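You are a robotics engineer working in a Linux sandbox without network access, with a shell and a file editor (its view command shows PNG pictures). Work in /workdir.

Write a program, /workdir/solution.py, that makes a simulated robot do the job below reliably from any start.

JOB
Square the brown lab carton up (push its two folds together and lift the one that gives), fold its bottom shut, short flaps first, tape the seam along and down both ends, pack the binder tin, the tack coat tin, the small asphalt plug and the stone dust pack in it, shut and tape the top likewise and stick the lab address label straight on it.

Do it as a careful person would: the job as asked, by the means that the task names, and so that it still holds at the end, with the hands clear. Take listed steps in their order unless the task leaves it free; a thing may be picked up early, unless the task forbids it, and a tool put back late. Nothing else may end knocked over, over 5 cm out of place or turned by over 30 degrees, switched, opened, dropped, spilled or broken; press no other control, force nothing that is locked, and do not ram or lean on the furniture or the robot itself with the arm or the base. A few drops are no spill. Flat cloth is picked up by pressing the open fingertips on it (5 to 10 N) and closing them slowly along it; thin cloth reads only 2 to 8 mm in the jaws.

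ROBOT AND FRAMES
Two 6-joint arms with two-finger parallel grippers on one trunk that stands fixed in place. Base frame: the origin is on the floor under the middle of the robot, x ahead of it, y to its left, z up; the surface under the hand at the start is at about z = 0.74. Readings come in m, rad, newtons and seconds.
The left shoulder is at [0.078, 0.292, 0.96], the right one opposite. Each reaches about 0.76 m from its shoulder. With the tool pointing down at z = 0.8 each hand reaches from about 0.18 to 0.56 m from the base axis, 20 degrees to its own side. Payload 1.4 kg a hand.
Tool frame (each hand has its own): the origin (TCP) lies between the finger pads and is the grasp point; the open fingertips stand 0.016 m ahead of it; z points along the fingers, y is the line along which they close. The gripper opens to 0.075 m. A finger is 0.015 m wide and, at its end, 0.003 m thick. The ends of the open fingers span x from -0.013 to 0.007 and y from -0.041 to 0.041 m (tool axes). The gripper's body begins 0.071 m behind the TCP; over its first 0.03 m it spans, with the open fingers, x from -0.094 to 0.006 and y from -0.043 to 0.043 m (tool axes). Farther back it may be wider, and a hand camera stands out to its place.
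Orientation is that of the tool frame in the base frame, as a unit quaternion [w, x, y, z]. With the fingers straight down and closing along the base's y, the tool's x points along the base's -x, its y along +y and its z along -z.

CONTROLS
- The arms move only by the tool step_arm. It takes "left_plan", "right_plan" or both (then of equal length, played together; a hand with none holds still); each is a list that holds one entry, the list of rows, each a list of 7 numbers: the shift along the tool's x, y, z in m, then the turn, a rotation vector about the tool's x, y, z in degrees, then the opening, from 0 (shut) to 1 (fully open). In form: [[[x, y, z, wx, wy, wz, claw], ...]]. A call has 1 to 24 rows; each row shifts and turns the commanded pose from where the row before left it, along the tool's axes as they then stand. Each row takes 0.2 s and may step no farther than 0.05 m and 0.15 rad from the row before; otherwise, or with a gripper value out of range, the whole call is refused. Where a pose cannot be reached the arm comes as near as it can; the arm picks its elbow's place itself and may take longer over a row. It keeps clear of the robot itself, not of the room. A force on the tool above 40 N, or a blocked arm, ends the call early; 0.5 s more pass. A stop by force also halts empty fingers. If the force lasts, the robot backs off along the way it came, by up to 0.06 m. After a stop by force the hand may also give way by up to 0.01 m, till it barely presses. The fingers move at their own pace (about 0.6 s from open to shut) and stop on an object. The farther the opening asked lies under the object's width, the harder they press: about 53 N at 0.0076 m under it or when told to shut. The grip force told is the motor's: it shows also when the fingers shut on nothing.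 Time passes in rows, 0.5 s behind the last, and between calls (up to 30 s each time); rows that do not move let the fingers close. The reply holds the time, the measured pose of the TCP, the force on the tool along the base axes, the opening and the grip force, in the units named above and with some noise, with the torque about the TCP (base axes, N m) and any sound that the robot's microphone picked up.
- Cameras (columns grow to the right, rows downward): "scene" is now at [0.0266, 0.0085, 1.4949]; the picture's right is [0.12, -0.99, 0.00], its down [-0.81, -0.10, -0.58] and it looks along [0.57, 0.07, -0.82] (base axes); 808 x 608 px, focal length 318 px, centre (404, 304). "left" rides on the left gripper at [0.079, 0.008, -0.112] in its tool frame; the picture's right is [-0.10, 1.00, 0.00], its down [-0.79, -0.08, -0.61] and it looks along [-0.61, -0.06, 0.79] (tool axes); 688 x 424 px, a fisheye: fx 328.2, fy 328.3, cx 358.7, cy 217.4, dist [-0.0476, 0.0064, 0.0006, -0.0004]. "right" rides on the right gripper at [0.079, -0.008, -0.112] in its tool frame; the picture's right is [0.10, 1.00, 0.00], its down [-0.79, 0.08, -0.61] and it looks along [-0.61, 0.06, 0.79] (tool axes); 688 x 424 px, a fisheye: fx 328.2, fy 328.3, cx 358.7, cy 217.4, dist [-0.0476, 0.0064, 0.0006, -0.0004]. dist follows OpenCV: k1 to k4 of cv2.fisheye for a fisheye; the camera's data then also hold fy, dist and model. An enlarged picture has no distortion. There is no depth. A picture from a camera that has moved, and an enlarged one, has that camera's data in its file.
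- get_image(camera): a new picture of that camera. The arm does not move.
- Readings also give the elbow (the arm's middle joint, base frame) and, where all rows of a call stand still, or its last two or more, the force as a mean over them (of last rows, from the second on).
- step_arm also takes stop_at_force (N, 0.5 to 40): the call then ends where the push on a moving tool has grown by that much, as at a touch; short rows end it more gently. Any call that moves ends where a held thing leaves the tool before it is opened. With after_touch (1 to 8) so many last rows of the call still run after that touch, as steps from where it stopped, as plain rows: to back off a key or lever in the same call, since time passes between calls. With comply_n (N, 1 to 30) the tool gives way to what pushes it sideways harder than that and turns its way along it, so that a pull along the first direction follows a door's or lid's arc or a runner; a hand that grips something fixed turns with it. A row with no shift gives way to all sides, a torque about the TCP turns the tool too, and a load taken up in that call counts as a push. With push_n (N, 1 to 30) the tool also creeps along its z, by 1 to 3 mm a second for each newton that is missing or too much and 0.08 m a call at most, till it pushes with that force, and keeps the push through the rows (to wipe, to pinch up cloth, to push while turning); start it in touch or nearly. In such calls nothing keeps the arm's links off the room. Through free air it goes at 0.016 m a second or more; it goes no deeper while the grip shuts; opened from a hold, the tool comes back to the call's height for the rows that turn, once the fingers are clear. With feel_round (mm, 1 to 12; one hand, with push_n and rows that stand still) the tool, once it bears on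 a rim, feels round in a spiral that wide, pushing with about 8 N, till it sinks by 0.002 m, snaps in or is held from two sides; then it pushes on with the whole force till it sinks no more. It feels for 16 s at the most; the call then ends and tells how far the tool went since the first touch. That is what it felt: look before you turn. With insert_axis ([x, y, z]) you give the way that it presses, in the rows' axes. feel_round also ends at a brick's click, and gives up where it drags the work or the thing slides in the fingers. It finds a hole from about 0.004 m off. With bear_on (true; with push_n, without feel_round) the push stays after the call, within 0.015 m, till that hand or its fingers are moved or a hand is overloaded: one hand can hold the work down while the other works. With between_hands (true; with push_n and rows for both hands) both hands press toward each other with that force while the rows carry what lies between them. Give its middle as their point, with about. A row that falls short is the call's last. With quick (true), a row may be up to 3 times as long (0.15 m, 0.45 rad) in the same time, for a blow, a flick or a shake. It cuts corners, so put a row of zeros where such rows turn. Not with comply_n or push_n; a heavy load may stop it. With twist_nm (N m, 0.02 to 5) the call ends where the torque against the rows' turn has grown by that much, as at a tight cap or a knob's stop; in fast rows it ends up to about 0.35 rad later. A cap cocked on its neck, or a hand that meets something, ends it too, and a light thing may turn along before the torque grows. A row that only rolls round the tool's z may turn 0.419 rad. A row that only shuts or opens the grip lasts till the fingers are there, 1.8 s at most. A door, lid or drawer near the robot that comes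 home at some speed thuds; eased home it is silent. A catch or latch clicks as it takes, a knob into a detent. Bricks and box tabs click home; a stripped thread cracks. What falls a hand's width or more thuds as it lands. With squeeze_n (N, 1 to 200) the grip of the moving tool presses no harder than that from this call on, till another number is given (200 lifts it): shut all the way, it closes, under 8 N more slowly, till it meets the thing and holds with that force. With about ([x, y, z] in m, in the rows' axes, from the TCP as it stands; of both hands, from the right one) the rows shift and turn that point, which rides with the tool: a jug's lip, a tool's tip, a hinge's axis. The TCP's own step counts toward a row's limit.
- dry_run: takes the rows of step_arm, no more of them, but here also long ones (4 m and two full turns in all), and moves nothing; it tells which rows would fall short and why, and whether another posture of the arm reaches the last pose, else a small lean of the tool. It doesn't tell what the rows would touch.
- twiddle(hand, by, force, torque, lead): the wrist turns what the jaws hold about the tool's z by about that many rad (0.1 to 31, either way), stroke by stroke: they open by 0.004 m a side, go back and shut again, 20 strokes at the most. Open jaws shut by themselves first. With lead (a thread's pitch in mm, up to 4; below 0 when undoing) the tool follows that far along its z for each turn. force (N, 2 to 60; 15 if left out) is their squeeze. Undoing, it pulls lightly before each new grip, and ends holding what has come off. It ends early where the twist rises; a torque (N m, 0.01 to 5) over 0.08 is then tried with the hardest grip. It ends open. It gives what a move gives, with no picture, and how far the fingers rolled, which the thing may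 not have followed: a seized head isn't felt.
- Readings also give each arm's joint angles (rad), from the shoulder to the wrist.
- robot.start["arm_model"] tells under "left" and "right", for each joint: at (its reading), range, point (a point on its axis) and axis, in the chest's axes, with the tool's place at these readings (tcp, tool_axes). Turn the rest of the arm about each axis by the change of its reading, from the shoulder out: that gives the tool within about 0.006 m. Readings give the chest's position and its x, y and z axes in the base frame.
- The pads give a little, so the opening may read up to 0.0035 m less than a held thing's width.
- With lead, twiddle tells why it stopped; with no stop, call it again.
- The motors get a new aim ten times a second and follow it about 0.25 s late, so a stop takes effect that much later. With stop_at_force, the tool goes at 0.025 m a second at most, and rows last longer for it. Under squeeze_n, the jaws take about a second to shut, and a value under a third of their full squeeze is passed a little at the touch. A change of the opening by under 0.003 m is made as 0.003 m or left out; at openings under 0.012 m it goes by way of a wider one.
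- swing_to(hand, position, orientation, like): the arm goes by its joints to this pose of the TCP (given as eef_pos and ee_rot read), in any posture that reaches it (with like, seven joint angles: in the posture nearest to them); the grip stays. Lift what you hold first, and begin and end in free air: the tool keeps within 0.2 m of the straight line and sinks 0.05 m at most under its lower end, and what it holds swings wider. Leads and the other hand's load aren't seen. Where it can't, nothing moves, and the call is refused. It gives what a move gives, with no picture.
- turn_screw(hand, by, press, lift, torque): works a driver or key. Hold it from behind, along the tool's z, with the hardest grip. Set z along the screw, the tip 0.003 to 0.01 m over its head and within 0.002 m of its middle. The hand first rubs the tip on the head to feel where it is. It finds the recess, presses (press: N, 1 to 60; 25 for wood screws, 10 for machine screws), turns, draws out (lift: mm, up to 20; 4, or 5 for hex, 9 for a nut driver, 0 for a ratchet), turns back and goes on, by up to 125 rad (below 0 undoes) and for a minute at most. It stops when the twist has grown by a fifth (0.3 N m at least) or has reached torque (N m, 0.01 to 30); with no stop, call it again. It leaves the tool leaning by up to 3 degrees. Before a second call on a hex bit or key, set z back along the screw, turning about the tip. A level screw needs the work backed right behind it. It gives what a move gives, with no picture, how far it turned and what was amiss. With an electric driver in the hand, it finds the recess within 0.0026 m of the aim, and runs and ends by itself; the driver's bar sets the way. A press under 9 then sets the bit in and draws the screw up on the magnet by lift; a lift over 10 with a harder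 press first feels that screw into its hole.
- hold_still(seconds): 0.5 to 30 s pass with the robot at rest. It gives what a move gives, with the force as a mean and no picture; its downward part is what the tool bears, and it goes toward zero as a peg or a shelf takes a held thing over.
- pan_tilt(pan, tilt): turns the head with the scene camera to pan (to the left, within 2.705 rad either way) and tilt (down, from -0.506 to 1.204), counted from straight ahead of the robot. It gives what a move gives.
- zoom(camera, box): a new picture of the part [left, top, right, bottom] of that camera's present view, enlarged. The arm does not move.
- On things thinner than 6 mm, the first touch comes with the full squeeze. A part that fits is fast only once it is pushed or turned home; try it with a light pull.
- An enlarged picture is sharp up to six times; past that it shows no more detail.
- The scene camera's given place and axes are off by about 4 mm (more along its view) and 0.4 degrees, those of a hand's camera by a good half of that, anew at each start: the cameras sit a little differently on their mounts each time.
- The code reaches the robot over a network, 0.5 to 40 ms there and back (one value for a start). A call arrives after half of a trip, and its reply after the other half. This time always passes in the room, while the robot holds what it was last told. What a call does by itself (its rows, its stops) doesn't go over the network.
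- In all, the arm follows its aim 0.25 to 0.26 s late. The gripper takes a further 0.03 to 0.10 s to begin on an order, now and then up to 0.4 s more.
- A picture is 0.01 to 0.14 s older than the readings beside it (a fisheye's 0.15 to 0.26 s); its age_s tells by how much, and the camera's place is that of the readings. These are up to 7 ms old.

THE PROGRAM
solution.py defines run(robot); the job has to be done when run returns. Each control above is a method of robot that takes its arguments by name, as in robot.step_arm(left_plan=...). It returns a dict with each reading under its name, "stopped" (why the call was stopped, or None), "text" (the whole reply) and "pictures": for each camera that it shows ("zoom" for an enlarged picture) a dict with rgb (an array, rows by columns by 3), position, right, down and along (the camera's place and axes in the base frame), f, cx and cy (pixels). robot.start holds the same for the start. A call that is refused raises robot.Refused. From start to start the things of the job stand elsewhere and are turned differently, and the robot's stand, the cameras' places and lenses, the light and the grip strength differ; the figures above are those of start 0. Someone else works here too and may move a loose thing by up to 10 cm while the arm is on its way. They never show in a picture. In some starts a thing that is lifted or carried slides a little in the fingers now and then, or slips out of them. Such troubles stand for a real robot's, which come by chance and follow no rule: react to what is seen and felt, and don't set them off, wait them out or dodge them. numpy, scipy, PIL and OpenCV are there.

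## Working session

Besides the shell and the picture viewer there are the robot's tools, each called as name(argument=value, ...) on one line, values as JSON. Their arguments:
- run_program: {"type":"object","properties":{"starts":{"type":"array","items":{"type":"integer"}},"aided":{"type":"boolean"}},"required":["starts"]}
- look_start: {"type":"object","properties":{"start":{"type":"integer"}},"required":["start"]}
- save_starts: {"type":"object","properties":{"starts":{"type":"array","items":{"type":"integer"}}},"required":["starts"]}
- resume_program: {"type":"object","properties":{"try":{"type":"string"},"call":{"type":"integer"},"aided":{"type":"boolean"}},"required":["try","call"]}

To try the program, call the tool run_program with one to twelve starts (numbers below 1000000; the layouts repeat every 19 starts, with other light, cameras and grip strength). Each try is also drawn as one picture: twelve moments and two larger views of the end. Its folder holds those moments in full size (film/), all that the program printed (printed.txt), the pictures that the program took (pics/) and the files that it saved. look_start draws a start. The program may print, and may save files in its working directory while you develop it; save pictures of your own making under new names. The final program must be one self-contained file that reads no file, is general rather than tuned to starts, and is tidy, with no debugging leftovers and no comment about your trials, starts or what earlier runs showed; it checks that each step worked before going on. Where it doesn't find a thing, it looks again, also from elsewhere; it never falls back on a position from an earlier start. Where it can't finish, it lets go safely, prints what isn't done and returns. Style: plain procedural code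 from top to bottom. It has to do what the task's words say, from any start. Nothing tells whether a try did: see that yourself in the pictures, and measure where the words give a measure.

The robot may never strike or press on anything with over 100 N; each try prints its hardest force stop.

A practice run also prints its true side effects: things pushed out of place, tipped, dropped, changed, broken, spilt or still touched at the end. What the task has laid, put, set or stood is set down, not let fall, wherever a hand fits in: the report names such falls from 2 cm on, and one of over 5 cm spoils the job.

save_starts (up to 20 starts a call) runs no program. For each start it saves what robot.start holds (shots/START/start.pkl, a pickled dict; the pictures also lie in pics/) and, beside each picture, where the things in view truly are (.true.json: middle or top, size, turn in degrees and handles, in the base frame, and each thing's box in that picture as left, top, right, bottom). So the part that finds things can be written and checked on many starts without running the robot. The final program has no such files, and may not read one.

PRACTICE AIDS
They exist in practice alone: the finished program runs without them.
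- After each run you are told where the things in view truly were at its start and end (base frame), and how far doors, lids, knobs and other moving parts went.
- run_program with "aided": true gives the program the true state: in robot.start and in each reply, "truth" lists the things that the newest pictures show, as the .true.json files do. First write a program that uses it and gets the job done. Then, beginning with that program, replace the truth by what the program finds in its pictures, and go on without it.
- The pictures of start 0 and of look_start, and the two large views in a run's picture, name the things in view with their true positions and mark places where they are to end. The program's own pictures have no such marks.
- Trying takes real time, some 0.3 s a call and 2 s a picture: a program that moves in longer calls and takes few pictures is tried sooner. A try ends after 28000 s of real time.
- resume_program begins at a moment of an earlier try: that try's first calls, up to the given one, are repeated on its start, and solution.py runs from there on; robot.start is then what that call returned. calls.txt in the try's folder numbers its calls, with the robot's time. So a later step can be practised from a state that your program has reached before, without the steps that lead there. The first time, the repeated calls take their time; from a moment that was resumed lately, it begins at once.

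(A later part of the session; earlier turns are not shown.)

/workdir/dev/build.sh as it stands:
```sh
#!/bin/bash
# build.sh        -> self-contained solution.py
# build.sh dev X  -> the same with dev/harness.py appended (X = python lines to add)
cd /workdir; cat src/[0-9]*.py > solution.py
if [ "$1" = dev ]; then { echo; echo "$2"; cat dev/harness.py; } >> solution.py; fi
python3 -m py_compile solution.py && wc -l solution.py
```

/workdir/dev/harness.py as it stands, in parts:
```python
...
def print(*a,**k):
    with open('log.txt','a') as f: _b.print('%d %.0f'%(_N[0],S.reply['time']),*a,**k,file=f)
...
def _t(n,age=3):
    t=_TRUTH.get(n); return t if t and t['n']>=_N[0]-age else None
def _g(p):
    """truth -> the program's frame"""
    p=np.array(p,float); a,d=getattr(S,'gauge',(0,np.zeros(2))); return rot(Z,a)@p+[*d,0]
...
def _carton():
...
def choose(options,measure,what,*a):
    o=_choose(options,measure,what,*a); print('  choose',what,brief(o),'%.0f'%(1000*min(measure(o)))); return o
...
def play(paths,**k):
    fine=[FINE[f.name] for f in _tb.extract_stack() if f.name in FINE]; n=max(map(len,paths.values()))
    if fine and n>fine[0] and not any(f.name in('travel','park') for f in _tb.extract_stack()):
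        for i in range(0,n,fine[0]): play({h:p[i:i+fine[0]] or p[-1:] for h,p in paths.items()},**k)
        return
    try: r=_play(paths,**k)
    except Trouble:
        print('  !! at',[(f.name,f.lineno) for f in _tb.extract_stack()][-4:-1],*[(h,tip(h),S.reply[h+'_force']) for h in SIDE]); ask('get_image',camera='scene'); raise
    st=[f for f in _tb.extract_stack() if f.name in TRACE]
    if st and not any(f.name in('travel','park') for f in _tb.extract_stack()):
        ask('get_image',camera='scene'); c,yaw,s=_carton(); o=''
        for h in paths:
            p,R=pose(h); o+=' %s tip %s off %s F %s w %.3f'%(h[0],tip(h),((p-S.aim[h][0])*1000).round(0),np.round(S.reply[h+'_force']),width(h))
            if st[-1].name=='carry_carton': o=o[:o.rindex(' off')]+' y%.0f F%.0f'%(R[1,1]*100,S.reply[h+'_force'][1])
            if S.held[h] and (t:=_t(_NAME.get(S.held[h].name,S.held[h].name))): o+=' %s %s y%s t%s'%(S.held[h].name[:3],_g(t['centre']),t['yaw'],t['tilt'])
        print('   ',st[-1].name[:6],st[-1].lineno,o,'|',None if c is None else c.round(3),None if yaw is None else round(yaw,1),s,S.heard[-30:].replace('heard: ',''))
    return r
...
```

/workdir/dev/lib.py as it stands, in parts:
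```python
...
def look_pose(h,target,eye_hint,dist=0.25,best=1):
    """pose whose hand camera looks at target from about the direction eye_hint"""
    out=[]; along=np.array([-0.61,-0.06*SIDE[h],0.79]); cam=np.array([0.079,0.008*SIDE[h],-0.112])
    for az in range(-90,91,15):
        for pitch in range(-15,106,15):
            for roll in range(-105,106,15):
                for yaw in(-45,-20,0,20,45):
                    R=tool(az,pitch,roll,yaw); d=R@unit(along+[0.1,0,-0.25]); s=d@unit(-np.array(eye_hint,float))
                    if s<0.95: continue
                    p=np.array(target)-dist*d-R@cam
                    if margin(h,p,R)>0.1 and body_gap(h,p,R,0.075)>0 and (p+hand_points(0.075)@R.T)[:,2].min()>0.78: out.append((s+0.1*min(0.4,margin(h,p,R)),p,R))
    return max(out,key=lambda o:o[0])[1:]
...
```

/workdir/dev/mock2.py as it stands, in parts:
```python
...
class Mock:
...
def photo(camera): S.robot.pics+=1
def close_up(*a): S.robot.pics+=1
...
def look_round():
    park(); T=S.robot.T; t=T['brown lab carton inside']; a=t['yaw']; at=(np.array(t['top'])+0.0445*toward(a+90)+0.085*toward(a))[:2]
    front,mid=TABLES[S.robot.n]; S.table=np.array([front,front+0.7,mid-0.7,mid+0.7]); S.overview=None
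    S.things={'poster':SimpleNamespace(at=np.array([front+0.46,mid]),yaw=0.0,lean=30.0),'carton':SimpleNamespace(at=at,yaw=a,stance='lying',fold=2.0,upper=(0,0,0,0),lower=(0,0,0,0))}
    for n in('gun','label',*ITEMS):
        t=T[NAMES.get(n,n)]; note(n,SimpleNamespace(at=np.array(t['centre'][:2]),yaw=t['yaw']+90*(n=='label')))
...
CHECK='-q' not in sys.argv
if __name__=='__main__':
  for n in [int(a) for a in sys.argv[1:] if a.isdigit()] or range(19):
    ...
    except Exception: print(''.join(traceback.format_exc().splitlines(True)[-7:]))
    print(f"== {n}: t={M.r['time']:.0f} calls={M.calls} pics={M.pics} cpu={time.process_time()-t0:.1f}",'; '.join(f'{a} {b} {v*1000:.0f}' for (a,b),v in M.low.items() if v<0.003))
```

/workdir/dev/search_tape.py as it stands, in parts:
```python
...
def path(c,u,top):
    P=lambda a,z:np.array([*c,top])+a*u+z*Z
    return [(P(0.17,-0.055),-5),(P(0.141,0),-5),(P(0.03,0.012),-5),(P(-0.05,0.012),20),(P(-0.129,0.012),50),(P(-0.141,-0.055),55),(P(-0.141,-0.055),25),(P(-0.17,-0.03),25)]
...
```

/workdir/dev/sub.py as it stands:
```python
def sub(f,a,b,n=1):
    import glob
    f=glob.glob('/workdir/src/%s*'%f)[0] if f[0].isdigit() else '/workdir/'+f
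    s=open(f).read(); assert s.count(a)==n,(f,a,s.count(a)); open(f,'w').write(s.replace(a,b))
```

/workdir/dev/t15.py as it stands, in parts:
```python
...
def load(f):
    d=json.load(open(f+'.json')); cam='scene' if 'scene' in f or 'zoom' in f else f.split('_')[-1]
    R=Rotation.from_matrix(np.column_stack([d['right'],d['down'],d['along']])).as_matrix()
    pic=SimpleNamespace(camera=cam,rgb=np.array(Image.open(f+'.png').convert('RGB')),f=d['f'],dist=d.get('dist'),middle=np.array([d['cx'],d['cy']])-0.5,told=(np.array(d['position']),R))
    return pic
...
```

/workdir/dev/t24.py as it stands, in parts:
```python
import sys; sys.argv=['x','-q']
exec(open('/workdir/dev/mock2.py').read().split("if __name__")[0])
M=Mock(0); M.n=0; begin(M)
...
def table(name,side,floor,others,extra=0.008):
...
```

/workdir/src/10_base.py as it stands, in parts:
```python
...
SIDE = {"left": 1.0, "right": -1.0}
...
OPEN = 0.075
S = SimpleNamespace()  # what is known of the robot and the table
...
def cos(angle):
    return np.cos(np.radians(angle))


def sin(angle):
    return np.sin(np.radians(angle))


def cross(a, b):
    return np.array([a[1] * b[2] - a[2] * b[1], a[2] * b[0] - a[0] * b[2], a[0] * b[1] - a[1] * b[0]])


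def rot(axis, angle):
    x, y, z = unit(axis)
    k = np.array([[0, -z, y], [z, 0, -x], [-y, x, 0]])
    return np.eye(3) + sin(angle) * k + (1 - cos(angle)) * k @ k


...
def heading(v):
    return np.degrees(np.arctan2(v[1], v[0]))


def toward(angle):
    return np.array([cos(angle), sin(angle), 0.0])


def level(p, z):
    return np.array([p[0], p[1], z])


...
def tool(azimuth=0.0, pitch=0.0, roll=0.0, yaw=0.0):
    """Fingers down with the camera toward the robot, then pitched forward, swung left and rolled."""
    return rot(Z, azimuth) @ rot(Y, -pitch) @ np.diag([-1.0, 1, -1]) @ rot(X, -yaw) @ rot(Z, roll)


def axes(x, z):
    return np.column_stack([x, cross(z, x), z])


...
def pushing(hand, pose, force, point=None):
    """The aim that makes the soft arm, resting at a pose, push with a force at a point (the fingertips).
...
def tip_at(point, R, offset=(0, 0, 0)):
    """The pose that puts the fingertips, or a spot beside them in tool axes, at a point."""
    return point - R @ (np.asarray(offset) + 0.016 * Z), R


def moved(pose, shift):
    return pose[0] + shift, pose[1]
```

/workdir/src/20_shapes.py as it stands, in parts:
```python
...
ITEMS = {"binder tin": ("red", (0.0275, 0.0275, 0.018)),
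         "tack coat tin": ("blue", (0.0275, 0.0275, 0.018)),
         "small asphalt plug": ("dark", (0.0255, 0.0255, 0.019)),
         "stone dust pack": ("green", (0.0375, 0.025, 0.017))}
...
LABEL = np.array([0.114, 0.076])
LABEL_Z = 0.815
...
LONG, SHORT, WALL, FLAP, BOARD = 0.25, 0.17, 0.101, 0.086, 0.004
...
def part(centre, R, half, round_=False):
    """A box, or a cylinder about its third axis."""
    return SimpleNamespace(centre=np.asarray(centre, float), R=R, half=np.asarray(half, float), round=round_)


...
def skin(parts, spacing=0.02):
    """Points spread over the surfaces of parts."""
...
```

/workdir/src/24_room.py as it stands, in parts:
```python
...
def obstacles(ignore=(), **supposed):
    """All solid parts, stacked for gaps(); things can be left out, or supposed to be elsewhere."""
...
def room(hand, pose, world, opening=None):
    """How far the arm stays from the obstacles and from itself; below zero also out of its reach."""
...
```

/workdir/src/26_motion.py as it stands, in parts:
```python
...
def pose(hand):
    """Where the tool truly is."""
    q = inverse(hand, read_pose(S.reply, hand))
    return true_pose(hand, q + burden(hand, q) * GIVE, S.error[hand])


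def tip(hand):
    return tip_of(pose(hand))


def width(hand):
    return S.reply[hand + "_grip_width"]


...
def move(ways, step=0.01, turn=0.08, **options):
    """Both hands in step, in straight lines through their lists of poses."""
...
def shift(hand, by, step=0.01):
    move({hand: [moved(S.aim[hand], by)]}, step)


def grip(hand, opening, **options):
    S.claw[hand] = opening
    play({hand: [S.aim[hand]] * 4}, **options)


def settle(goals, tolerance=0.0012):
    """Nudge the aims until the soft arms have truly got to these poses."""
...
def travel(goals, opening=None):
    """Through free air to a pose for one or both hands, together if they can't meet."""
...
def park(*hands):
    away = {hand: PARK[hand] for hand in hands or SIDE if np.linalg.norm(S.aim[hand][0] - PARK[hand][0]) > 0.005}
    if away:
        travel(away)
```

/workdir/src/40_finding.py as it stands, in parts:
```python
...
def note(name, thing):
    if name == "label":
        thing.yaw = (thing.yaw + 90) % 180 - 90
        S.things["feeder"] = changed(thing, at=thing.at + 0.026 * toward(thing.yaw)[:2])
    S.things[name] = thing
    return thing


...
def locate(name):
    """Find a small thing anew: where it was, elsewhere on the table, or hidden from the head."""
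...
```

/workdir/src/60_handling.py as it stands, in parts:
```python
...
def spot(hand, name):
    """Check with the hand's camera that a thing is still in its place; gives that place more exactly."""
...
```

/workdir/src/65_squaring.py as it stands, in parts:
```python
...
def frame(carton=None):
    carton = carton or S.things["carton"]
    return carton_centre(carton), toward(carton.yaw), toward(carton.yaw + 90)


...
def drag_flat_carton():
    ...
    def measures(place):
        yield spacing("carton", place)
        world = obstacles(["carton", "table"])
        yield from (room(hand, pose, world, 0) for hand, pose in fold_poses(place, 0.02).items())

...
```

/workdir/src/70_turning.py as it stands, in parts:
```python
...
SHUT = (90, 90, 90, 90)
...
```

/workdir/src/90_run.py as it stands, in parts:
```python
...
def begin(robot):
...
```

View /tmp/s.png

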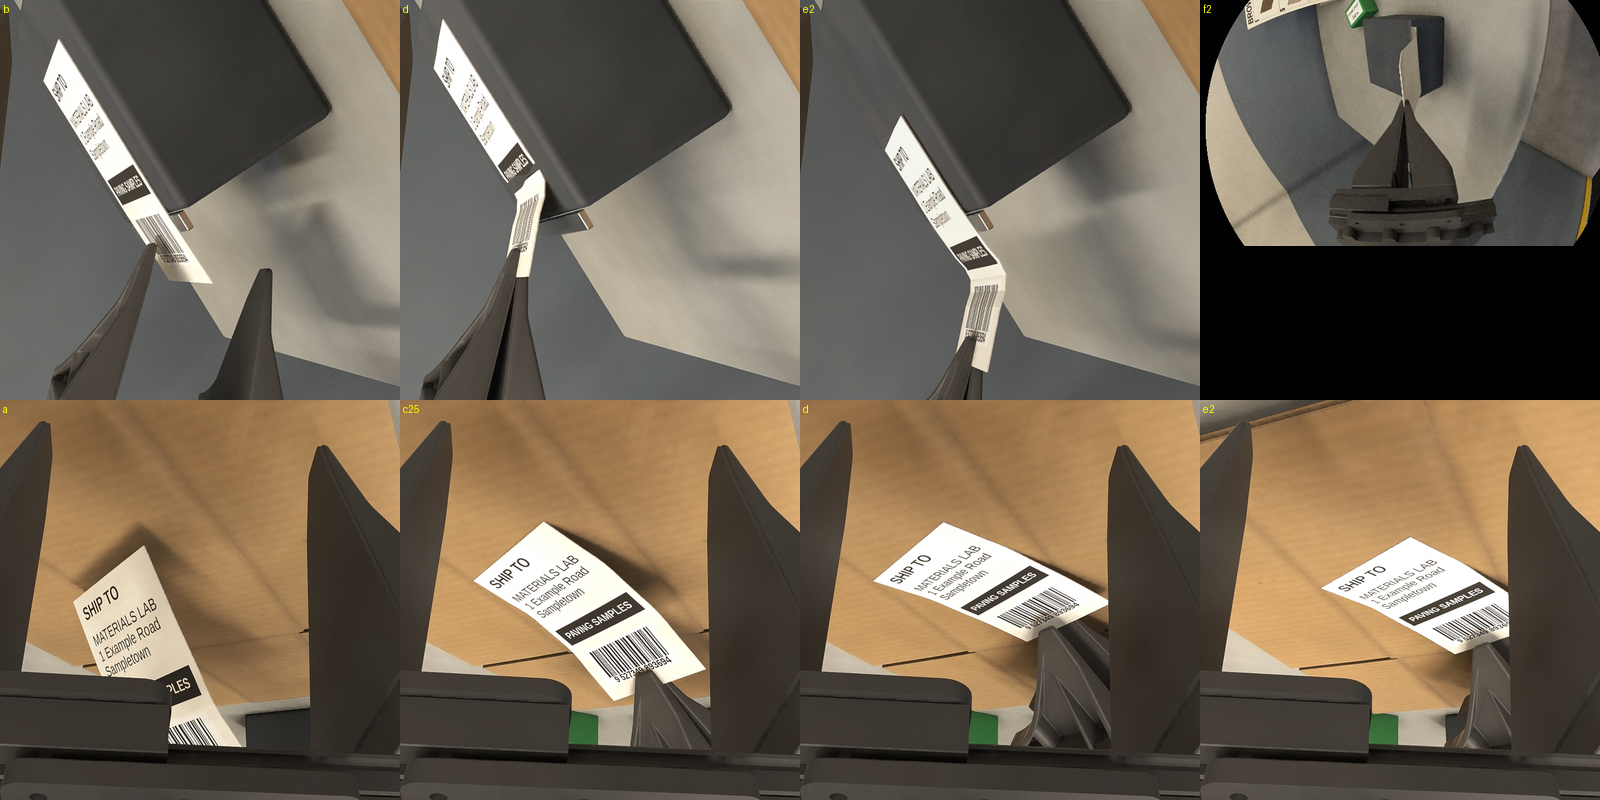

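```bash
cd /workdir; cat > /tmp/q2.py <<'EOF'
import sys; sys.argv=['x','-q']
exec(open('/workdir/dev/mock2.py').read().replace("if __name__=='__main__':","if 0:"))
def pinch(f,dip,swing,side):
    z=cos(dip)*f-sin(dip)*Z; y=-side*(sin(dip)*f+cos(dip)*Z)
    return axes(cross(y,z),z)@rot(Y,side*swing)
for n in (8,3,5,18,13,10,2,14,17,0,15):
    M=Mock(n); M.n=n; begin(M); look_round(); L=S.things['label']; f=toward(L.yaw); E=level(L.at,LABEL_Z)-0.057*f
    S.things['carton']=SimpleNamespace(at=np.array([0.405,-0.16]),yaw=-90,stance='upright',fold=90,upper=SHUT,lower=SHUT)
    W=obstacles(['label']); print('layout',n,L.at,L.yaw)
    for side in (1,-1):
      for dip in (20,32,45,55,65):
        row=[]
        for swing in (-75,-60,-45,-30,-15,0,15,30,45,60,75):
            R=pinch(f,dip,swing,side); G=E+0.018*f+0.003*Z; y=side*R[:,1]
            a=tip_at(G+0.02*y,R); b=tip_at(G+0.012*Z+0.005*f,R)
            row.append(min(room('left',a,W,0.04),room('left',b,W,0.0),room('left',moved(b,0.06*Z),W,0.0),room('left',moved(a,0.05*Z-0.01*f),W,0.04)))
        if max(row)>0.002 and (n==8 or dip in(45,55)): print('  ',side,dip,' '.join('%3.0f'%(1000*r) if r>0 else '  .' for r in row))
EOF
python3 /tmp/q2.py
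```

```text
layout 8 [0.254 0.316] -17.0
layout 3 [0.306 0.287] 8.0
   -1 55   .   .   0   2   4   .   .   .   .   .   .
layout 5 [0.305 0.33 ] 0.0
   1 55   .   .   .   .   .   .   4   2   0   .   .
layout 18 [0.305 0.28 ] 0.0
   -1 55   .   .   0   2   4   .   .   .   .   .   .
layout 13 [0.289 0.402] -36.0
   1 45   .   .   .   .   .   6   4   3   .   .   .
   1 55   .   .   .   .   3   6   4   2   .   .   .
layout 10 [0.294 0.417] 2.0
layout 2 [0.305 0.43 ] 0.0
   1 45   .   .   .   .   .   6   4   3   1   .   .
   1 55   .   .   .   .   4   6   4   2   0   .   .
layout 14 [0.357 0.256] -8.0
   1 45   .   .   .   .   .   .   4   3   1   .   .
   1 55   .   .   .   2   4   6   4   2   0   .   .
   -1 45   .   .   1   3   4   .   .   .   .   .   .
   -1 55   .   .   0   2   4   6   4   2   .   .   .
layout 17 [0.388 0.285] 35.0
   -1 45   .   .   .   3   4   6   5   3   .   .   .
   -1 55   .   .   .   2   4   6   4   2   .   .   .
layout 0 [0.392 0.354] 37.0
   1 55   .   .   .   .   .   .   4   2   0   .   .
   -1 45   .   .   1   3   4   6   5   .   .   .   0
   -1 55   .   .   0   2   4   6   4   2   1   0   .
layout 15 [0.438 0.444] -16.0
   1 45   .   1   2   3   5   6   4   3   .   .   .
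   1 55   .   0   1   2   4   6   4   2   .   .   .
   -1 45   .   .   1   3   .   .   .   .   .   .   .
```

```bash
cd /workdir; python3 - <<'EOF'
s=open('/tmp/q2.py').read()
s=s.replace("W=obstacles(['label'])","W=obstacles(['label','feeder'])").replace("(8,3,5,18,13,10,2,14,17,0,15)","(8,10,3,5,18,13,2)").replace("(20,32,45,55,65)","(0,15,30,45,52,60,68,76,84)").replace(" and (n==8 or dip in(45,55))","").replace("(-75,-60,-45,-30,-15,0,15,30,45,60,75)","range(-105,106,15)").replace("for side in (1,-1):","for hand,side in product(SIDE,(1,-1)):").replace("room('left',","room(hand,").replace("print('  ',side,dip,","print('  ',hand[0],'%2d %2d'%(side,dip),").replace("max(row)>0.002","max(row)>0.008")
open('/tmp/q2.py','w').write(s)
EOF
python3 /tmp/q2.py
```

```text
layout 8 [0.254 0.316] -17.0
   l  1 76   .   .   .   .   .   .   .   .   0   1   5  11   .   .   .
   l  1 84   .   .   .   .   .   .   3   6   9  12  13  15   .   .   .
layout 10 [0.294 0.417] 2.0
   l  1 45   .   .   .   .   .   .   .   .   .   .   9   .   .   .   .
   l  1 52   .   .   .   .   .   .   .   .   .   0  14   .   .   .   .
   l  1 60   .   .   .   .   .   .   7  10   8   9  16   .   .   .   .
   l  1 68   .   .   .  16  14  14  19  17  18  18  21   .   .   .   .
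   l  1 76   .   .   .  30  29  29  28  28  28  28  28   .   .   .   .
   l  1 84   .   .   .  37  38  38  38  37  36  36  36   .   .   .   .
   l -1 60   .   .   .   2  12   .   .   .   .   .   .   .   .   .   .
   l -1 68   .   .   .   7  23  14  17   .   .   .   .   .   .   .   .
   l -1 76   .   .   .  14  30  30  29  10   .   .   .   .   .   .   .
   l -1 84   .   .   .  22  36  37  38  33   .   .   .   .   .   .   .
   r  1  0  10   .   .   .   .   .   .   .   .   .   .   .   .   .   .
   r  1 84   .   .   9   .   .   .   .   .   .   .   .   .   .   .   .
layout 3 [0.306 0.287] 8.0
   l  1 68   .   .   .   .   .   .   9  19  18  21  16   7   .   .   .
   l  1 76   .   .   .   .   .   .  35  29  28  28  23  14   .   .   .
   l  1 84   .   .   .   .   .   .  49  38  35  31  30  22   .   .   .
   l -1 45   .   .   .   .  10   .   .   .   .   .   .   .   .   .   .
   l -1 52   .   .   .   .  19   7   6   .   .   .   .   .   .   .   .
   l -1 60   .   .   .   2  26  22  22  10   .   .   .   .   .   .   .
   l -1 68   .   .   .   7  33  35  31  29  18  19   .   .   .   .   .
   l -1 76   .   .   .  14  41  44  42  40  36  35   .   .   .   .   .
   l -1 84   .   .   .  22  50  53  51  48  45  43  19   .   .   .   .
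   r  1  0  10  10   .   .   .   .   .   .   .   .   .   .   .   .   .
   r  1 60   .   .   1  22  19  12   .   .   .   .   .   .   .   .   .
   r  1 68   .   .   2  33  31  25   .   .   .   .   .   .   .   .   .
   r  1 76   .   .   5  43  44   .   .   .   .   .   .   .   .   .   .
   r  1 84   .   .   9  48  55   .   .   .   .   .   .   .   .   .   .
   r -1  0  10  10   .   .   .   .   .   .   .   .   .   .   .   .   .
layout 5 [0.305 0.33 ] 0.0
   l  1 52   .   .   .   .   .   .   .   .  10   6   7   .   .   .   .
   l  1 60   .   .   .   .   .   .   .   1  19  19  24   2   .   .   .
   l  1 68   .   .   .   .   .  22  22  26  29  29  32   7   .   .   .
   l  1 76   .   .   .   .   .  39  39  40  39  40  39  14   .   .   .
   l  1 84   .   .   .   .   .  48  48  49  48  43  44  22   .   .   .
   l -1 60   .   .   .   2  19  19   0   .   .   .   .   .   .   .   .
   l -1 68   .   .   .   7  32  29  23  22  21   .   .   .   .   .   .
   l -1 76   .   .   .  14  39  40  39  40  39   .   .   .   .   .   .
   l -1 84   .   .   .  22  44  43  48  49  48   .   .   .   .   .   .
   r  1  0  10   4   .   .   .   .   .   .   .   .   .   .   .   .   .
   r  1 60   .   .   1  14   8   .   .   .   .   .   .   .   .   .   .
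   r  1 68   .   .   2  27  26   .   .   .   .   .   .   .   .   .   .
   r  1 76   .   .   5  39  39   .   .   .   .   .   .   .   .   .   .
   r  1 84   .   .   9  45   .   .   .   .   .   .   .   .   .   .   .
   r -1  0  10  10   .   .   .   .   .   .   .   .   .   .   .   .   .
layout 18 [0.305 0.28 ] 0.0
   l  1 60   .   .   .   .   .   .   .   .   6  19  17   2   .   .   .
   l  1 68   .   .   .   .   .   .  21  22  25  29  32   7   .   .   .
   l  1 76   .   .   .   .   .   .  39  40  39  40  39  14   .   .   .
   l  1 84   .   .   .   .   .   .  48  49  48  43  44  22   .   .   .
   l -1 52   .   .   .   .   7   4  10   .   .   .   .   .   .   .   .
   l -1 60   .   .   .   2  21  19  19   .   .   .   .   .   .   .   .
   l -1 68   .   .   .   7  32  29  29  24  22  22   .   .   .   .   .
   l -1 76   .   .   .  14  39  40  39  40  39  39   .   .   .   .   .
   l -1 84   .   .   .  22  44  43  48  49  48  48   .   .   .   .   .
   r  1  0  10   5   .   .   .   .   .   .   .   .   .   .   .   .   .
   r  1 60   .   .   1  16  15   4   .   .   .   .   .   .   .   .   .
   r  1 68   .   .   2  29  28  26   .   .   .   .   .   .   .   .   .
   r  1 76   .   .   5  39  39   .   .   .   .   .   .   .   .   .   .
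   r  1 84   .   .   9  45  48   .   .   .   .   .   .   .   .   .   .
   r -1  0  10  10   .   .   .   .   .   .   .   .   .   .   .   .   .
layout 13 [0.289 0.402] -36.0
   l  1 45   .   .   .   .   .   .   .  15  29  20   .   .   .   .   .
   l  1 52   .   .   .   .   .   .   2  26  42  34   .   .   .   .   .
   l  1 60   .   .   .   .   .   .   6  27  47  44   .   .   .   .   .
   l  1 68   .   .   .   .   .   .  18  31  48  47   .   .   .   .   .
   l  1 76   .   .   .   .   .   .  24  37  51  45   .   .   .   .   .
   l  1 84   .   .   .   .   .   2  28  44  56  38   .   .   .   .   .
layout 2 [0.305 0.43 ] 0.0
   l  1  0   .  10   .   .   .   .   .   .   .   .   .   .   .   .   .
   l  1 45   .   .   .   .   .   .   .   7   6  14  15   .   .   .   .
   l  1 52   .   .   .   .   .   .   7  11  10  16  19   .   .   .   .
   l  1 60   .   .   .   .   .   .  19  19  19  22  26   .   .   .   .
   l  1 68   .   .   .  22  13  23  28  29  29  30  33   .   .   .   .
   l  1 76   .   .   .  39  39  39  39  40  40  40  41   .   .   .   .
   l  1 84   .   .   .  45  48  48  48  49  48  49  27   .   .   .   .
   l -1 60   .   .   .   2  13   .   .   .   .   .   .   .   .   .   .
   l -1 68   .   .   .   7  30  23  21   .   .   .   .   .   .   .   .
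   l -1 76   .   .   .  14  39  40  39   .   .   .   .   .   .   .   .
   l -1 84   .   .   .  22  44  43  48   .   .   .   .   .   .   .   .
   r  1 84   .   .   9   .   .   .   .   .   .   .   .   .   .   .   .
```

```bash
cd /workdir; cat > src/85_label.py <<'EOF'
# ---------------------------------------------------------------- the label

THIRD = LABEL[0] / 3  # the label bends at its thirds


def pinching(point, forward, dip, style, opening=0.0):
    """The left hand with its lower fingertip at a point. The pads' plane dips along the label by
    an angle; the style tells which finger is the lower one and how the hand is swung in that plane."""
    side, swing = style
    z, down = cos(dip) * forward - sin(dip) * Z, -sin(dip) * forward - cos(dip) * Z
    return tip_at(point - opening / 2 * down, axes(side * cross(down, z), z) @ rot(Y, side * swing))


def pinch_depth(dip):
    """How far the lower fingertip can reach past the label's edge before the upper one meets the label."""
    return min(0.014, OPEN * cos(dip) / sin(dip) - 0.001)


def picking(label, dip, style, raised=0.0, opening=OPEN, back=-0.003):
    """The lower finger at the label's overhanging end, which it has raised by an angle."""
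    f = toward(label.yaw)
    edge = level(label.at, LABEL_Z) - (THIRD / 2 + back) * f + THIRD * (sin(raised) * Z - cos(raised) * f)
    return pinching(edge + pinch_depth(dip) * (cos(dip) * f - sin(dip) * Z), f, dip, style, opening)


def laying(middle, u, style, free, slope, up=0.0):
    """The hand when the label's far end is in its place and its free length slopes up by an angle."""
    point = middle + LABEL[0] / 2 * u + free * (sin(slope) * Z - cos(slope) * u) + up * Z
    return pinching(point, u, np.interp(slope, (5, 25, 56), (30, 35, 45)), style)


def label_place():
    centre, u, v = frame()
    return centre + (WALL / 2 + BOARD) * Z - 0.043 * v, u


def take_label():
    """Raise the overhanging end with one finger and shut the other on it."""
    label, (middle, u) = locate("label"), label_place()
    world, above_carton = obstacles(["label", "feeder"]), obstacles(["carton"])

    def measures(option):
        dip, style = option[0], option[1:]
        yield room("left", picking(label, dip, style, back=0.01), world, OPEN)
        yield room("left", moved(picking(label, dip, style, back=0.01), 0.04 * Z), world, OPEN)
        yield room("left", moved(picking(label, dip, style, dip, 0.0), 0.05 * Z), world, 0.0)
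        yield from (room("left", laying(middle, u, style, 0.1, slope, up), above_carton, 0.0) for slope, up in ((5, 0), (56, 0.04)))

    options = sorted(product(DIPS, (1, -1), range(-45, 46, 15)), key=lambda option: option[0] + abs(option[2]) / 2)
    dip, *style = choose(options, measures, "pinch the label", 0.01)
    travel({"left": moved(picking(label, dip, style, back=0.01), 0.04 * Z)}, OPEN)
    label = note("label", spot("left", "label"))
    ready = picking(label, dip, style, back=0.01)
    move({"left": [moved(ready, 0.006 * Z)]}, 0.008)
    settle({"left": moved(ready, 0.006 * Z)})
    offset = S.aim["left"][0] - ready[0] - 0.006 * Z
    move({"left": [moved(stop, offset) for stop in (ready, *(picking(label, dip, style, raised) for raised in (0, 15, 30)))]}, 0.003)
    for raised, opening in zip(np.linspace(30, dip, 6)[1:], np.linspace(OPEN, 0, 6)[1:]):
        S.claw["left"] = opening
        move({"left": [moved(picking(label, dip, style, raised, opening), offset)]}, 0.005)
    grip("left", 0.0, squeeze_n=200)
    shift("left", 0.05 * Z, 0.005)
    hanging = part((0, 0, 0.06), rot(Y, -style[0] * style[1]), (LABEL[1] / 2, 0.02, 0.06))
    S.held["left"] = SimpleNamespace(name="label", width=width("left"), weight=0.0, centre=np.zeros(3), skin=skin([hanging]),
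                                     style=style, free=LABEL[0] - pinch_depth(dip))
    del S.things["label"]


def lay_label():
    """Its far end goes down first. The right hand holds it down while the left one pulls off the glue."""
    load, (middle, u) = S.held["left"], label_place()

    def hand(slope, up=0.0):
        return laying(middle, u, load.style, load.free - 0.002, slope, up)

    def finger(along, force=0.0, up=0.0):
        return pushing("right", tip_at(middle + along * u + up * Z, tool(heading(u) + 170, 25, 0)), -force * Z)

    travel({"left": hand(56, 0.04)})
    move({"left": [hand(56, 0.012)]})
    settle({"left": hand(56, 0.012)})
    S.held["left"] = None
    move({"left": [hand(56, -0.002), *(hand(slope) for slope in (40, 25, 12, 6))]}, 0.005)
    travel({"right": finger(0.01, up=0.04)}, 0.0)
    move({"right": [finger(0.01), finger(0.01, 10)]}, 0.008)
    grip("left", 0.012)
    shift("left", -0.03 * u + 0.004 * Z, 0.004)
    shift("left", -0.02 * u + 0.05 * Z, 0.006)
    park("left")
    for start, along in ((0.01, -0.04), (-0.04, 0.04)):
        move({"right": [finger(start), finger(start, up=0.02), finger(along, up=0.02), finger(along), finger(along, 8)]}, 0.008)
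    move({"right": [finger(0.04), finger(0.04, up=0.05)]}, 0.012)


DIPS = (45, 52, 60, 68, 76, 83)


def stick_label():
    if not S.held["left"]:
        take_label()
    lay_label()


EOF
cat > dev/x2.py <<'EOF'
# label test on the flat carton
def label_place():
    c=S.things['carton']; return np.array([min(c.at[0],0.40),c.at[1]-0.03,0.7495]),toward(-90)
def _save(tag,cam='scene',point=None,r=0.09):
    p=close_up(point,r) if cam=='scene' else photo(cam)
    _pickle.dump((p,{h:pose(h) for h in SIDE},_TRUTH.get('lab address label'),S.held['left'],S.grey),open('lab_%s.pkl'%tag,'wb'))
    from PIL import Image; Image.fromarray(p.rgb).save('lab_%s.png'%tag)
def _lab():
    t=_t('lab address label',2); return t and (_g(t['centre']).round(3),round(t['yaw']+S.gauge[0],1),t['tilt'],t['foot_top_z'])
def test_label():
    global DIPS
    L=S.things['label']; print('label',L)
    if abs(L.at[0]-0.294)<0.02 and L.at[1]>0.4: DIPS=(76,)
    take_label(); _save('lifted',point=tip('left')); print('lifted',_lab(),tip('left'),pose('left')[1][:,2])
    load,(middle,u)=S.held['left'],label_place()
    travel({'left':laying(middle,u,load.style,load.free-0.002,56,0.12)}); _save('hover',point=tip('left')+0.03*u-0.04*Z); print('hover',_lab(),tip('left'),pose('left')[1][:,2],'target',middle)
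    lay_label(); park(); _save('end',point=middle); print('end',_lab(),_carton())
EOF
python3 - <<'EOF'
import sys; sys.path.insert(0,'dev')
from sub import sub
sub('dev/harness.py',"        print('   ',st[-1].name[:6]","        if 'label' in st[-1].name and (t:=_t('lab address label',1)): s='lab %s y%.1f t%s %s'%(_g(t['centre']),t['yaw']+S.gauge[0],t['tilt'],t['foot_top_z'])\n        print('   ',st[-1].name[:6]")
EOF
dev/build.sh dev "TRACE=('take_label','lay_label'); FINE={'take_label':5}; ONLY=[0,1,2,('label','test_label')]; exec(open('/workdir/dev/x2.py').read())"
cat > /tmp/q2.py <<'EOF'
import sys; sys.argv=['x','-v']
exec(open('/workdir/dev/mock2.py').read().replace("if __name__=='__main__':","if 0:"))
for n in range(19):
    M=Mock(n); M.n=n; begin(M); look_round(); S.things['gun']=SimpleNamespace(at=np.array([0.35,-0.58]),yaw=35.)
    for k in ITEMS: del S.things[k]
    S.things['carton']=SimpleNamespace(at=np.array([max(0.39,S.table[0]+0.125),-0.02]),yaw=-90,stance='upright',fold=90,upper=SHUT,lower=SHUT)
    print(n,end=' ')
    try: stick_label()
    except Trouble as t: print(t)
    print('     ','; '.join(f'{a} {b} {v*1000:.0f}' for (a,b),v in M.low.items() if v<0.003))
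EOF
python3 /tmp/q2.py
```

```text
2173 solution.py
0    choose pinch the label 22 [45 1 15]
      stick_label/take_label left label -0
1    choose pinch the label 63 [45 1 0]
      stick_label/take_label left label -0
2    choose pinch the label 28 [45 1 0]
      stick_label/take_label left label -0; stick_label/lay_label left feeder 2
3    choose pinch the label 18 [45 -1 -30]
      stick_label/take_label left label -0; stick_label/lay_label arms -0
4    choose pinch the label 63 [45 1 0]
      stick_label/take_label left label -0
5    choose pinch the label 23 [45 1 15]
      stick_label/take_label left label -0
6    choose pinch the label 63 [45 1 0]
      stick_label/take_label left label -0; stick_label/lay_label left feeder 3
7    choose pinch the label 63 [45 1 0]
      stick_label/take_label left label -0
8    choose pinch the label 14 [83 1 15]
      stick_label/take_label left feeder 0; stick_label/take_label left label -0
9    choose pinch the label 63 [45 1 0]
      stick_label/take_label left label -0
10    choose pinch the label 16 [45 1 0]
      stick_label/take_label left label -0; stick_label/lay_label left feeder -2
11    choose pinch the label 63 [45 1 0]
      stick_label/take_label left label -0
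12    choose pinch the label 63 [45 1 0]
      stick_label/take_label left label -0
13    choose pinch the label 31 [45 1 0]
      stick_label/take_label left label -0; stick_label/lay_label left feeder -7
14    choose pinch the label 13 [45 1 0]
      stick_label/take_label left label -0
15    choose pinch the label 63 [45 1 0]
      stick_label/take_label left label -0; stick_label/lay_label left feeder 3
16    choose pinch the label 63 [45 1 0]
      stick_label/take_label left label -0
17    choose pinch the label 12 [60 -1 -30]
      stick_label/take_label left label -0; stick_label/lay_label left feeder -18; stick_label/lay_label arms -0
18    choose pinch the label 13 [45 -1 -30]
      stick_label/take_label left label -0; stick_label/lay_label arms -0
```

run_program(starts=[27,22,29,28], aided=true)

```text
start 27: the program ran to its end; ended at 140 s after 128 calls; force stops 0; side effects: none; picture: runs/082_start27/film.png
truly, at the start (base frame, m): brown lab carton middle [0.309, 0.019, 0.742], turned -68.0 degrees; binder tin middle [0.521, 0.065, 0.758], turned 112.0 degrees; brown lab carton inside top [0.268, 0.002, 0.828], turned -68.0 degrees; tack coat tin middle [0.735, -0.369, 0.758], turned -139.0 degrees; small asphalt plug middle [0.556, -0.046, 0.759], turned 47.0 degrees; stone dust pack middle [0.498, 0.401, 0.757], turned -98.0 degrees; lab address label middle [0.254, 0.316, 0.815], turned -107.0 degrees; brown lab carton front bottom flap middle [0.222, -0.016, 0.742], turned to 0.0 degrees (shut 90.0, open 0.0); brown lab carton left bottom flap middle [0.211, 0.023, 0.749], turned to 0.0 degrees (shut 90.0, open 0.0); brown lab carton back bottom flap middle [0.286, -0.174, 0.752], turned to 0.0 degrees (shut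 90.0, open 0.0); brown lab carton left wall middle [0.294, 0.056, 0.749], turned to 2.0 degrees (shut 90.0, open 0.0); brown lab carton back wall middle [0.373, -0.138, 0.752], turned to 178.0 degrees (shut 90.0, open 0.0); brown lab carton front top flap middle [0.396, 0.054, 0.742], turned to 0.0 degrees (shut 90.0, open 0.0); brown lab carton left top flap middle [0.377, 0.09, 0.749], turned to 0.0 degrees (shut 90.0, open 0.0); brown lab carton back top flap middle [0.46, -0.103, 0.752], turned to 0.0 degrees (shut 90.0, open 0.0); label feeder middle [0.279, 0.309, 0.777], turned -107.0 degrees
truly, at the end (base frame, m): brown lab carton middle [0.31, 0.02, 0.742], turned -68.0 degrees; binder tin middle [0.521, 0.065, 0.758], turned 112.0 degrees; brown lab carton inside top [0.268, 0.004, 0.828], turned -68.0 degrees; tack coat tin middle [0.735, -0.369, 0.758], turned -139.0 degrees; small asphalt plug middle [0.556, -0.046, 0.759], turned 47.0 degrees; stone dust pack middle [0.498, 0.401, 0.757], turned -98.0 degrees; lab address label middle [0.343, -0.084, 0.754], turned 180.0 degrees; label feeder middle [0.279, 0.309, 0.777], turned -107.0 degrees; red tape gun middle [0.42, -0.355, 0.769], turned 2.0 degrees; brown lab carton right bottom flap middle [0.304, -0.208, 0.745], turned to 0.0 degrees (shut 90.0, open 0.0)
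truly, parts that move: brown lab carton front bottom flap turns from 90 (shut) to 0 (open) degrees: 0 at the start, 0 to 0.1 on the way, 0.1 at the end; brown lab carton left bottom flap turns from 90 (shut) to 0 (open) degrees: 0 at the start, 0 to 0 on the way, 0 at the end; brown lab carton back bottom flap turns from 90 (shut) to 0 (open) degrees: 0 at the start, 0 to 0 on the way, 0 at the end; brown lab carton left wall turns from 90 (shut) to 0 (open) degrees: 2 at the start, 2 to 2 on the way, 2 at the end; brown lab carton back wall turns from 90 (shut) to 0 (open) degrees: 178 at the start, 178 to 178 on the way, 178 at the end; brown lab carton front top flap turns from 90 (shut) to 0 (open) degrees: 0 at the start, 0 to 0 on the way, 0 at the end; brown lab carton left top flap turns from 90 (shut) to 0 (open) degrees: 0 at the start, 0 to 0 on the way, 0 at the end; brown lab carton back top flap turns from 90 (shut) to 0 (open) degrees: 0 at the start, 0 to 0 on the way, 0 at the end

start 22: the program ran to its end; ended at 135 s after 129 calls; force stops 0; side effects: none; picture: runs/082_start22/film.png
truly, at the start (base frame, m): binder tin middle [0.54, 0.124, 0.758], turned 32.0 degrees; brown lab carton inside top [0.27, 0.059, 0.828], turned -87.0 degrees; tack coat tin middle [0.613, -0.465, 0.758], turned 55.0 degrees; small asphalt plug middle [0.649, -0.342, 0.759], turned 50.0 degrees; stone dust pack middle [0.528, 0.357, 0.757], turned -125.0 degrees; lab address label middle [0.305, 0.288, 0.815], turned -82.0 degrees; red tape gun middle [0.322, -0.344, 0.769], turned 6.0 degrees; label feeder middle [0.331, 0.291, 0.777], turned -82.0 degrees; brown lab carton right bottom flap middle [0.236, -0.153, 0.745], turned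 to -0.0 degrees (shut 90.0, open 0.0); brown lab carton right wall middle [0.326, -0.149, 0.745], turned to 2.0 degrees (shut 90.0, open 0.0); brown lab carton back bottom flap middle [0.23, -0.113, 0.752], turned to 0.0 degrees (shut 90.0, open 0.0); brown lab carton right top flap middle [0.415, -0.144, 0.745], turned to -0.0 degrees (shut 90.0, open 0.0); brown lab carton back wall middle [0.324, -0.108, 0.752], turned to 178.0 degrees (shut 90.0, open 0.0); brown lab carton back top flap middle [0.417, -0.104, 0.752], turned to 0.0 degrees (shut 90.0, open 0.0)
truly, at the end (base frame, m): brown lab carton middle [0.315, 0.061, 0.742], turned -87.0 degrees; binder tin middle [0.54, 0.124, 0.758], turned 32.0 degrees; brown lab carton inside top [0.27, 0.059, 0.828], turned -87.0 degrees; tack coat tin middle [0.613, -0.465, 0.758], turned 55.0 degrees; small asphalt plug middle [0.649, -0.342, 0.759], turned 50.0 degrees; stone dust pack middle [0.528, 0.357, 0.757], turned -125.0 degrees; lab address label middle [0.317, -0.04, 0.754], turned 180.0 degrees; red tape gun middle [0.322, -0.344, 0.769], turned 6.0 degrees; label feeder middle [0.331, 0.291, 0.777], turned -82.0 degrees
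truly, parts that move: brown lab carton right bottom flap turns from 90 (shut) to 0 (open) degrees: -0 at the start, -0 to -0 on the way, -0 at the end; brown lab carton right wall turns from 90 (shut) to 0 (open) degrees: 2 at the start, 2 to 2 on the way, 2 at the end; brown lab carton back bottom flap turns from 90 (shut) to 0 (open) degrees: 0 at the start, 0 to 0 on the way, 0 at the end; brown lab carton right top flap turns from 90 (shut) to 0 (open) degrees: -0 at the start, -0 to -0 on the way, -0 at the end; brown lab carton back wall turns from 90 (shut) to 0 (open) degrees: 178 at the start, 178 to 178 on the way, 178 at the end; brown lab carton back top flap turns from 90 (shut) to 0 (open) degrees: 0 at the start, 0 to 0 on the way, 0 at the end; brown lab carton left top flap turns from 90 (shut) to 0 (open) degrees: 0 at the start, 0 to 0 on the way, 0 at the end; brown lab carton front top flap turns from 90 (shut) to 0 (open) degrees: 0 at the start, 0 to 0 on the way, 0 at the end

start 29: the program ran to its end; ended at 139 s after 135 calls; force stops 0; side effects: none; picture: runs/082_start29/film.png
truly, at the start (base frame, m): brown lab carton middle [0.328, 0.208, 0.742], turned -90.0 degrees; binder tin middle [0.347, 0.547, 0.758], turned -78.0 degrees; brown lab carton inside top [0.283, 0.208, 0.828], turned -90.0 degrees; tack coat tin middle [0.656, -0.29, 0.758], turned 117.0 degrees; small asphalt plug middle [0.56, -0.188, 0.759], turned -101.0 degrees; stone dust pack middle [0.513, 0.344, 0.757], turned -96.0 degrees; lab address label middle [0.294, 0.417, 0.815], turned -88.0 degrees; label feeder middle [0.32, 0.418, 0.777], turned -88.0 degrees; brown lab carton back bottom flap middle [0.235, 0.038, 0.752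], turned to 0.0 degrees (shut 90.0, open 0.0); brown lab carton back wall middle [0.329, 0.039, 0.752], turned to 178.0 degrees (shut 90.0, open 0.0); brown lab carton left bottom flap middle [0.238, 0.248, 0.749], turned to 0.0 degrees (shut 90.0, open 0.0); brown lab carton left wall middle [0.328, 0.249, 0.749], turned to 2.0 degrees (shut 90.0, open 0.0); brown lab carton back top flap middle [0.423, 0.039, 0.752], turned to 0.0 degrees (shut 90.0, open 0.0); brown lab carton front bottom flap middle [0.234, 0.208, 0.742], turned to 0.0 degrees (shut 90.0, open 0.0); brown lab carton left top flap middle [0.418, 0.249, 0.749], turned to 0.0 degrees (shut 90.0, open 0.0); brown lab carton front top flap middle [0.422, 0.209, 0.742], turned to 0.0 degrees (shut 90.0, open 0.0)
truly, at the end (base frame, m): brown lab carton middle [0.328, 0.208, 0.742], turned -90.0 degrees; binder tin middle [0.347, 0.547, 0.758], turned -78.0 degrees; brown lab carton inside top [0.283, 0.207, 0.828], turned -90.0 degrees; tack coat tin middle [0.656, -0.29, 0.758], turned 117.0 degrees; small asphalt plug middle [0.56, -0.188, 0.759], turned -101.0 degrees; stone dust pack middle [0.513, 0.344, 0.757], turned -96.0 degrees; lab address label middle [0.327, 0.106, 0.754], turned -180.0 degrees; label feeder middle [0.32, 0.418, 0.777], turned -88.0 degrees; brown lab carton left bottom flap middle [0.237, 0.247, 0.749], turned to 0.0 degrees (shut 90.0, open 0.0); brown lab carton left wall middle [0.327, 0.248, 0.749], turned to 2.0 degrees (shut 90.0, open 0.0); red tape gun middle [0.321, -0.225, 0.769], turned 2.0 degrees; brown lab carton front bottom flap middle [0.234, 0.207, 0.742], turned to 0.0 degrees (shut 90.0, open 0.0)
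truly, parts that move: brown lab carton back bottom flap turns from 90 (shut) to 0 (open) degrees: 0 at the start, 0 to 0 on the way, 0 at the end; brown lab carton back wall turns from 90 (shut) to 0 (open) degrees: 178 at the start, 178 to 178 on the way, 178 at the end; brown lab carton left bottom flap turns from 90 (shut) to 0 (open) degrees: 0 at the start, 0 to 0 on the way, 0 at the end; brown lab carton left wall turns from 90 (shut) to 0 (open) degrees: 2 at the start, 2 to 2 on the way, 2 at the end; brown lab carton back top flap turns from 90 (shut) to 0 (open) degrees: 0 at the start, 0 to 0 on the way, 0 at the end; brown lab carton front bottom flap turns from 90 (shut) to 0 (open) degrees: 0 at the start, 0 to 0 on the way, 0 at the end; brown lab carton left top flap turns from 90 (shut) to 0 (open) degrees: 0 at the start, 0 to 0 on the way, 0 at the end; brown lab carton front top flap turns from 90 (shut) to 0 (open) degrees: 0 at the start, 0 to 0 on the way, 0 at the end

start 28: the program ran to its end; ended at 138 s after 138 calls; force stops 0; side effects: none; picture: runs/082_start28/film.png
truly, at the start (base frame, m): binder tin middle [0.692, 0.063, 0.758], turned -178.0 degrees; brown lab carton inside top [0.415, 0.135, 0.828], turned -90.0 degrees; tack coat tin middle [0.658, -0.103, 0.758], turned 163.0 degrees; small asphalt plug middle [0.718, -0.337, 0.759], turned -10.0 degrees; stone dust pack middle [0.635, 0.306, 0.757], turned -151.0 degrees; lab address label middle [0.455, 0.38, 0.815], turned -90.0 degrees; brown lab carton left bottom flap middle [0.37, 0.175, 0.749], turned to 0.0 degrees (shut 90.0, open 0.0); brown lab carton front bottom flap middle [0.366, 0.135, 0.742], turned to 0.0 degrees (shut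 90.0, open 0.0); brown lab carton left wall middle [0.46, 0.175, 0.749], turned to 2.0 degrees (shut 90.0, open 0.0); label feeder middle [0.481, 0.38, 0.777], turned -90.0 degrees; brown lab carton left top flap middle [0.55, 0.175, 0.749], turned to 0.0 degrees (shut 90.0, open 0.0); brown lab carton front top flap middle [0.554, 0.135, 0.742], turned to 0.0 degrees (shut 90.0, open 0.0); brown lab carton back bottom flap middle [0.366, -0.035, 0.752], turned to 0.0 degrees (shut 90.0, open 0.0); brown lab carton back wall middle [0.46, -0.035, 0.752], turned to 178.0 degrees (shut 90.0, open 0.0); red tape gun middle [0.466, -0.271, 0.769], turned 10.0 degrees; brown lab carton right bottom flap middle [0.37, -0.075, 0.745], turned to -0.0 degrees (shut 90.0, open 0.0)
truly, at the end (base frame, m): brown lab carton middle [0.46, 0.135, 0.742], turned -90.0 degrees; binder tin middle [0.692, 0.063, 0.758], turned -178.0 degrees; brown lab carton inside top [0.415, 0.135, 0.828], turned -90.0 degrees; tack coat tin middle [0.658, -0.103, 0.758], turned 163.0 degrees; small asphalt plug middle [0.718, -0.337, 0.759], turned -10.0 degrees; stone dust pack middle [0.635, 0.306, 0.757], turned -151.0 degrees; lab address label middle [0.455, 0.38, 0.815], turned -90.0 degrees; label feeder middle [0.481, 0.38, 0.777], turned -90.0 degrees
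truly, parts that move: brown lab carton left bottom flap turns from 90 (shut) to 0 (open) degrees: 0 at the start, 0 to 0 on the way, 0 at the end; brown lab carton front bottom flap turns from 90 (shut) to 0 (open) degrees: 0 at the start, 0 to 0.1 on the way, 0.1 at the end; brown lab carton left wall turns from 90 (shut) to 0 (open) degrees: 2 at the start, 2 to 2 on the way, 2 at the end; brown lab carton left top flap turns from 90 (shut) to 0 (open) degrees: 0 at the start, 0 to 0 on the way, 0 at the end; brown lab carton front top flap turns from 90 (shut) to 0 (open) degrees: 0 at the start, 0 to 0 on the way, -0 at the end; brown lab carton back bottom flap turns from 90 (shut) to 0 (open) degrees: 0 at the start, 0 to 0.3 on the way, 0.3 at the end; brown lab carton back wall turns from 90 (shut) to 0 (open) degrees: 178 at the start, 178 to 178 on the way, 178 at the end; brown lab carton right bottom flap turns from 90 (shut) to 0 (open) degrees: -0 at the start, -0 to -0 on the way, -0 at the end
```

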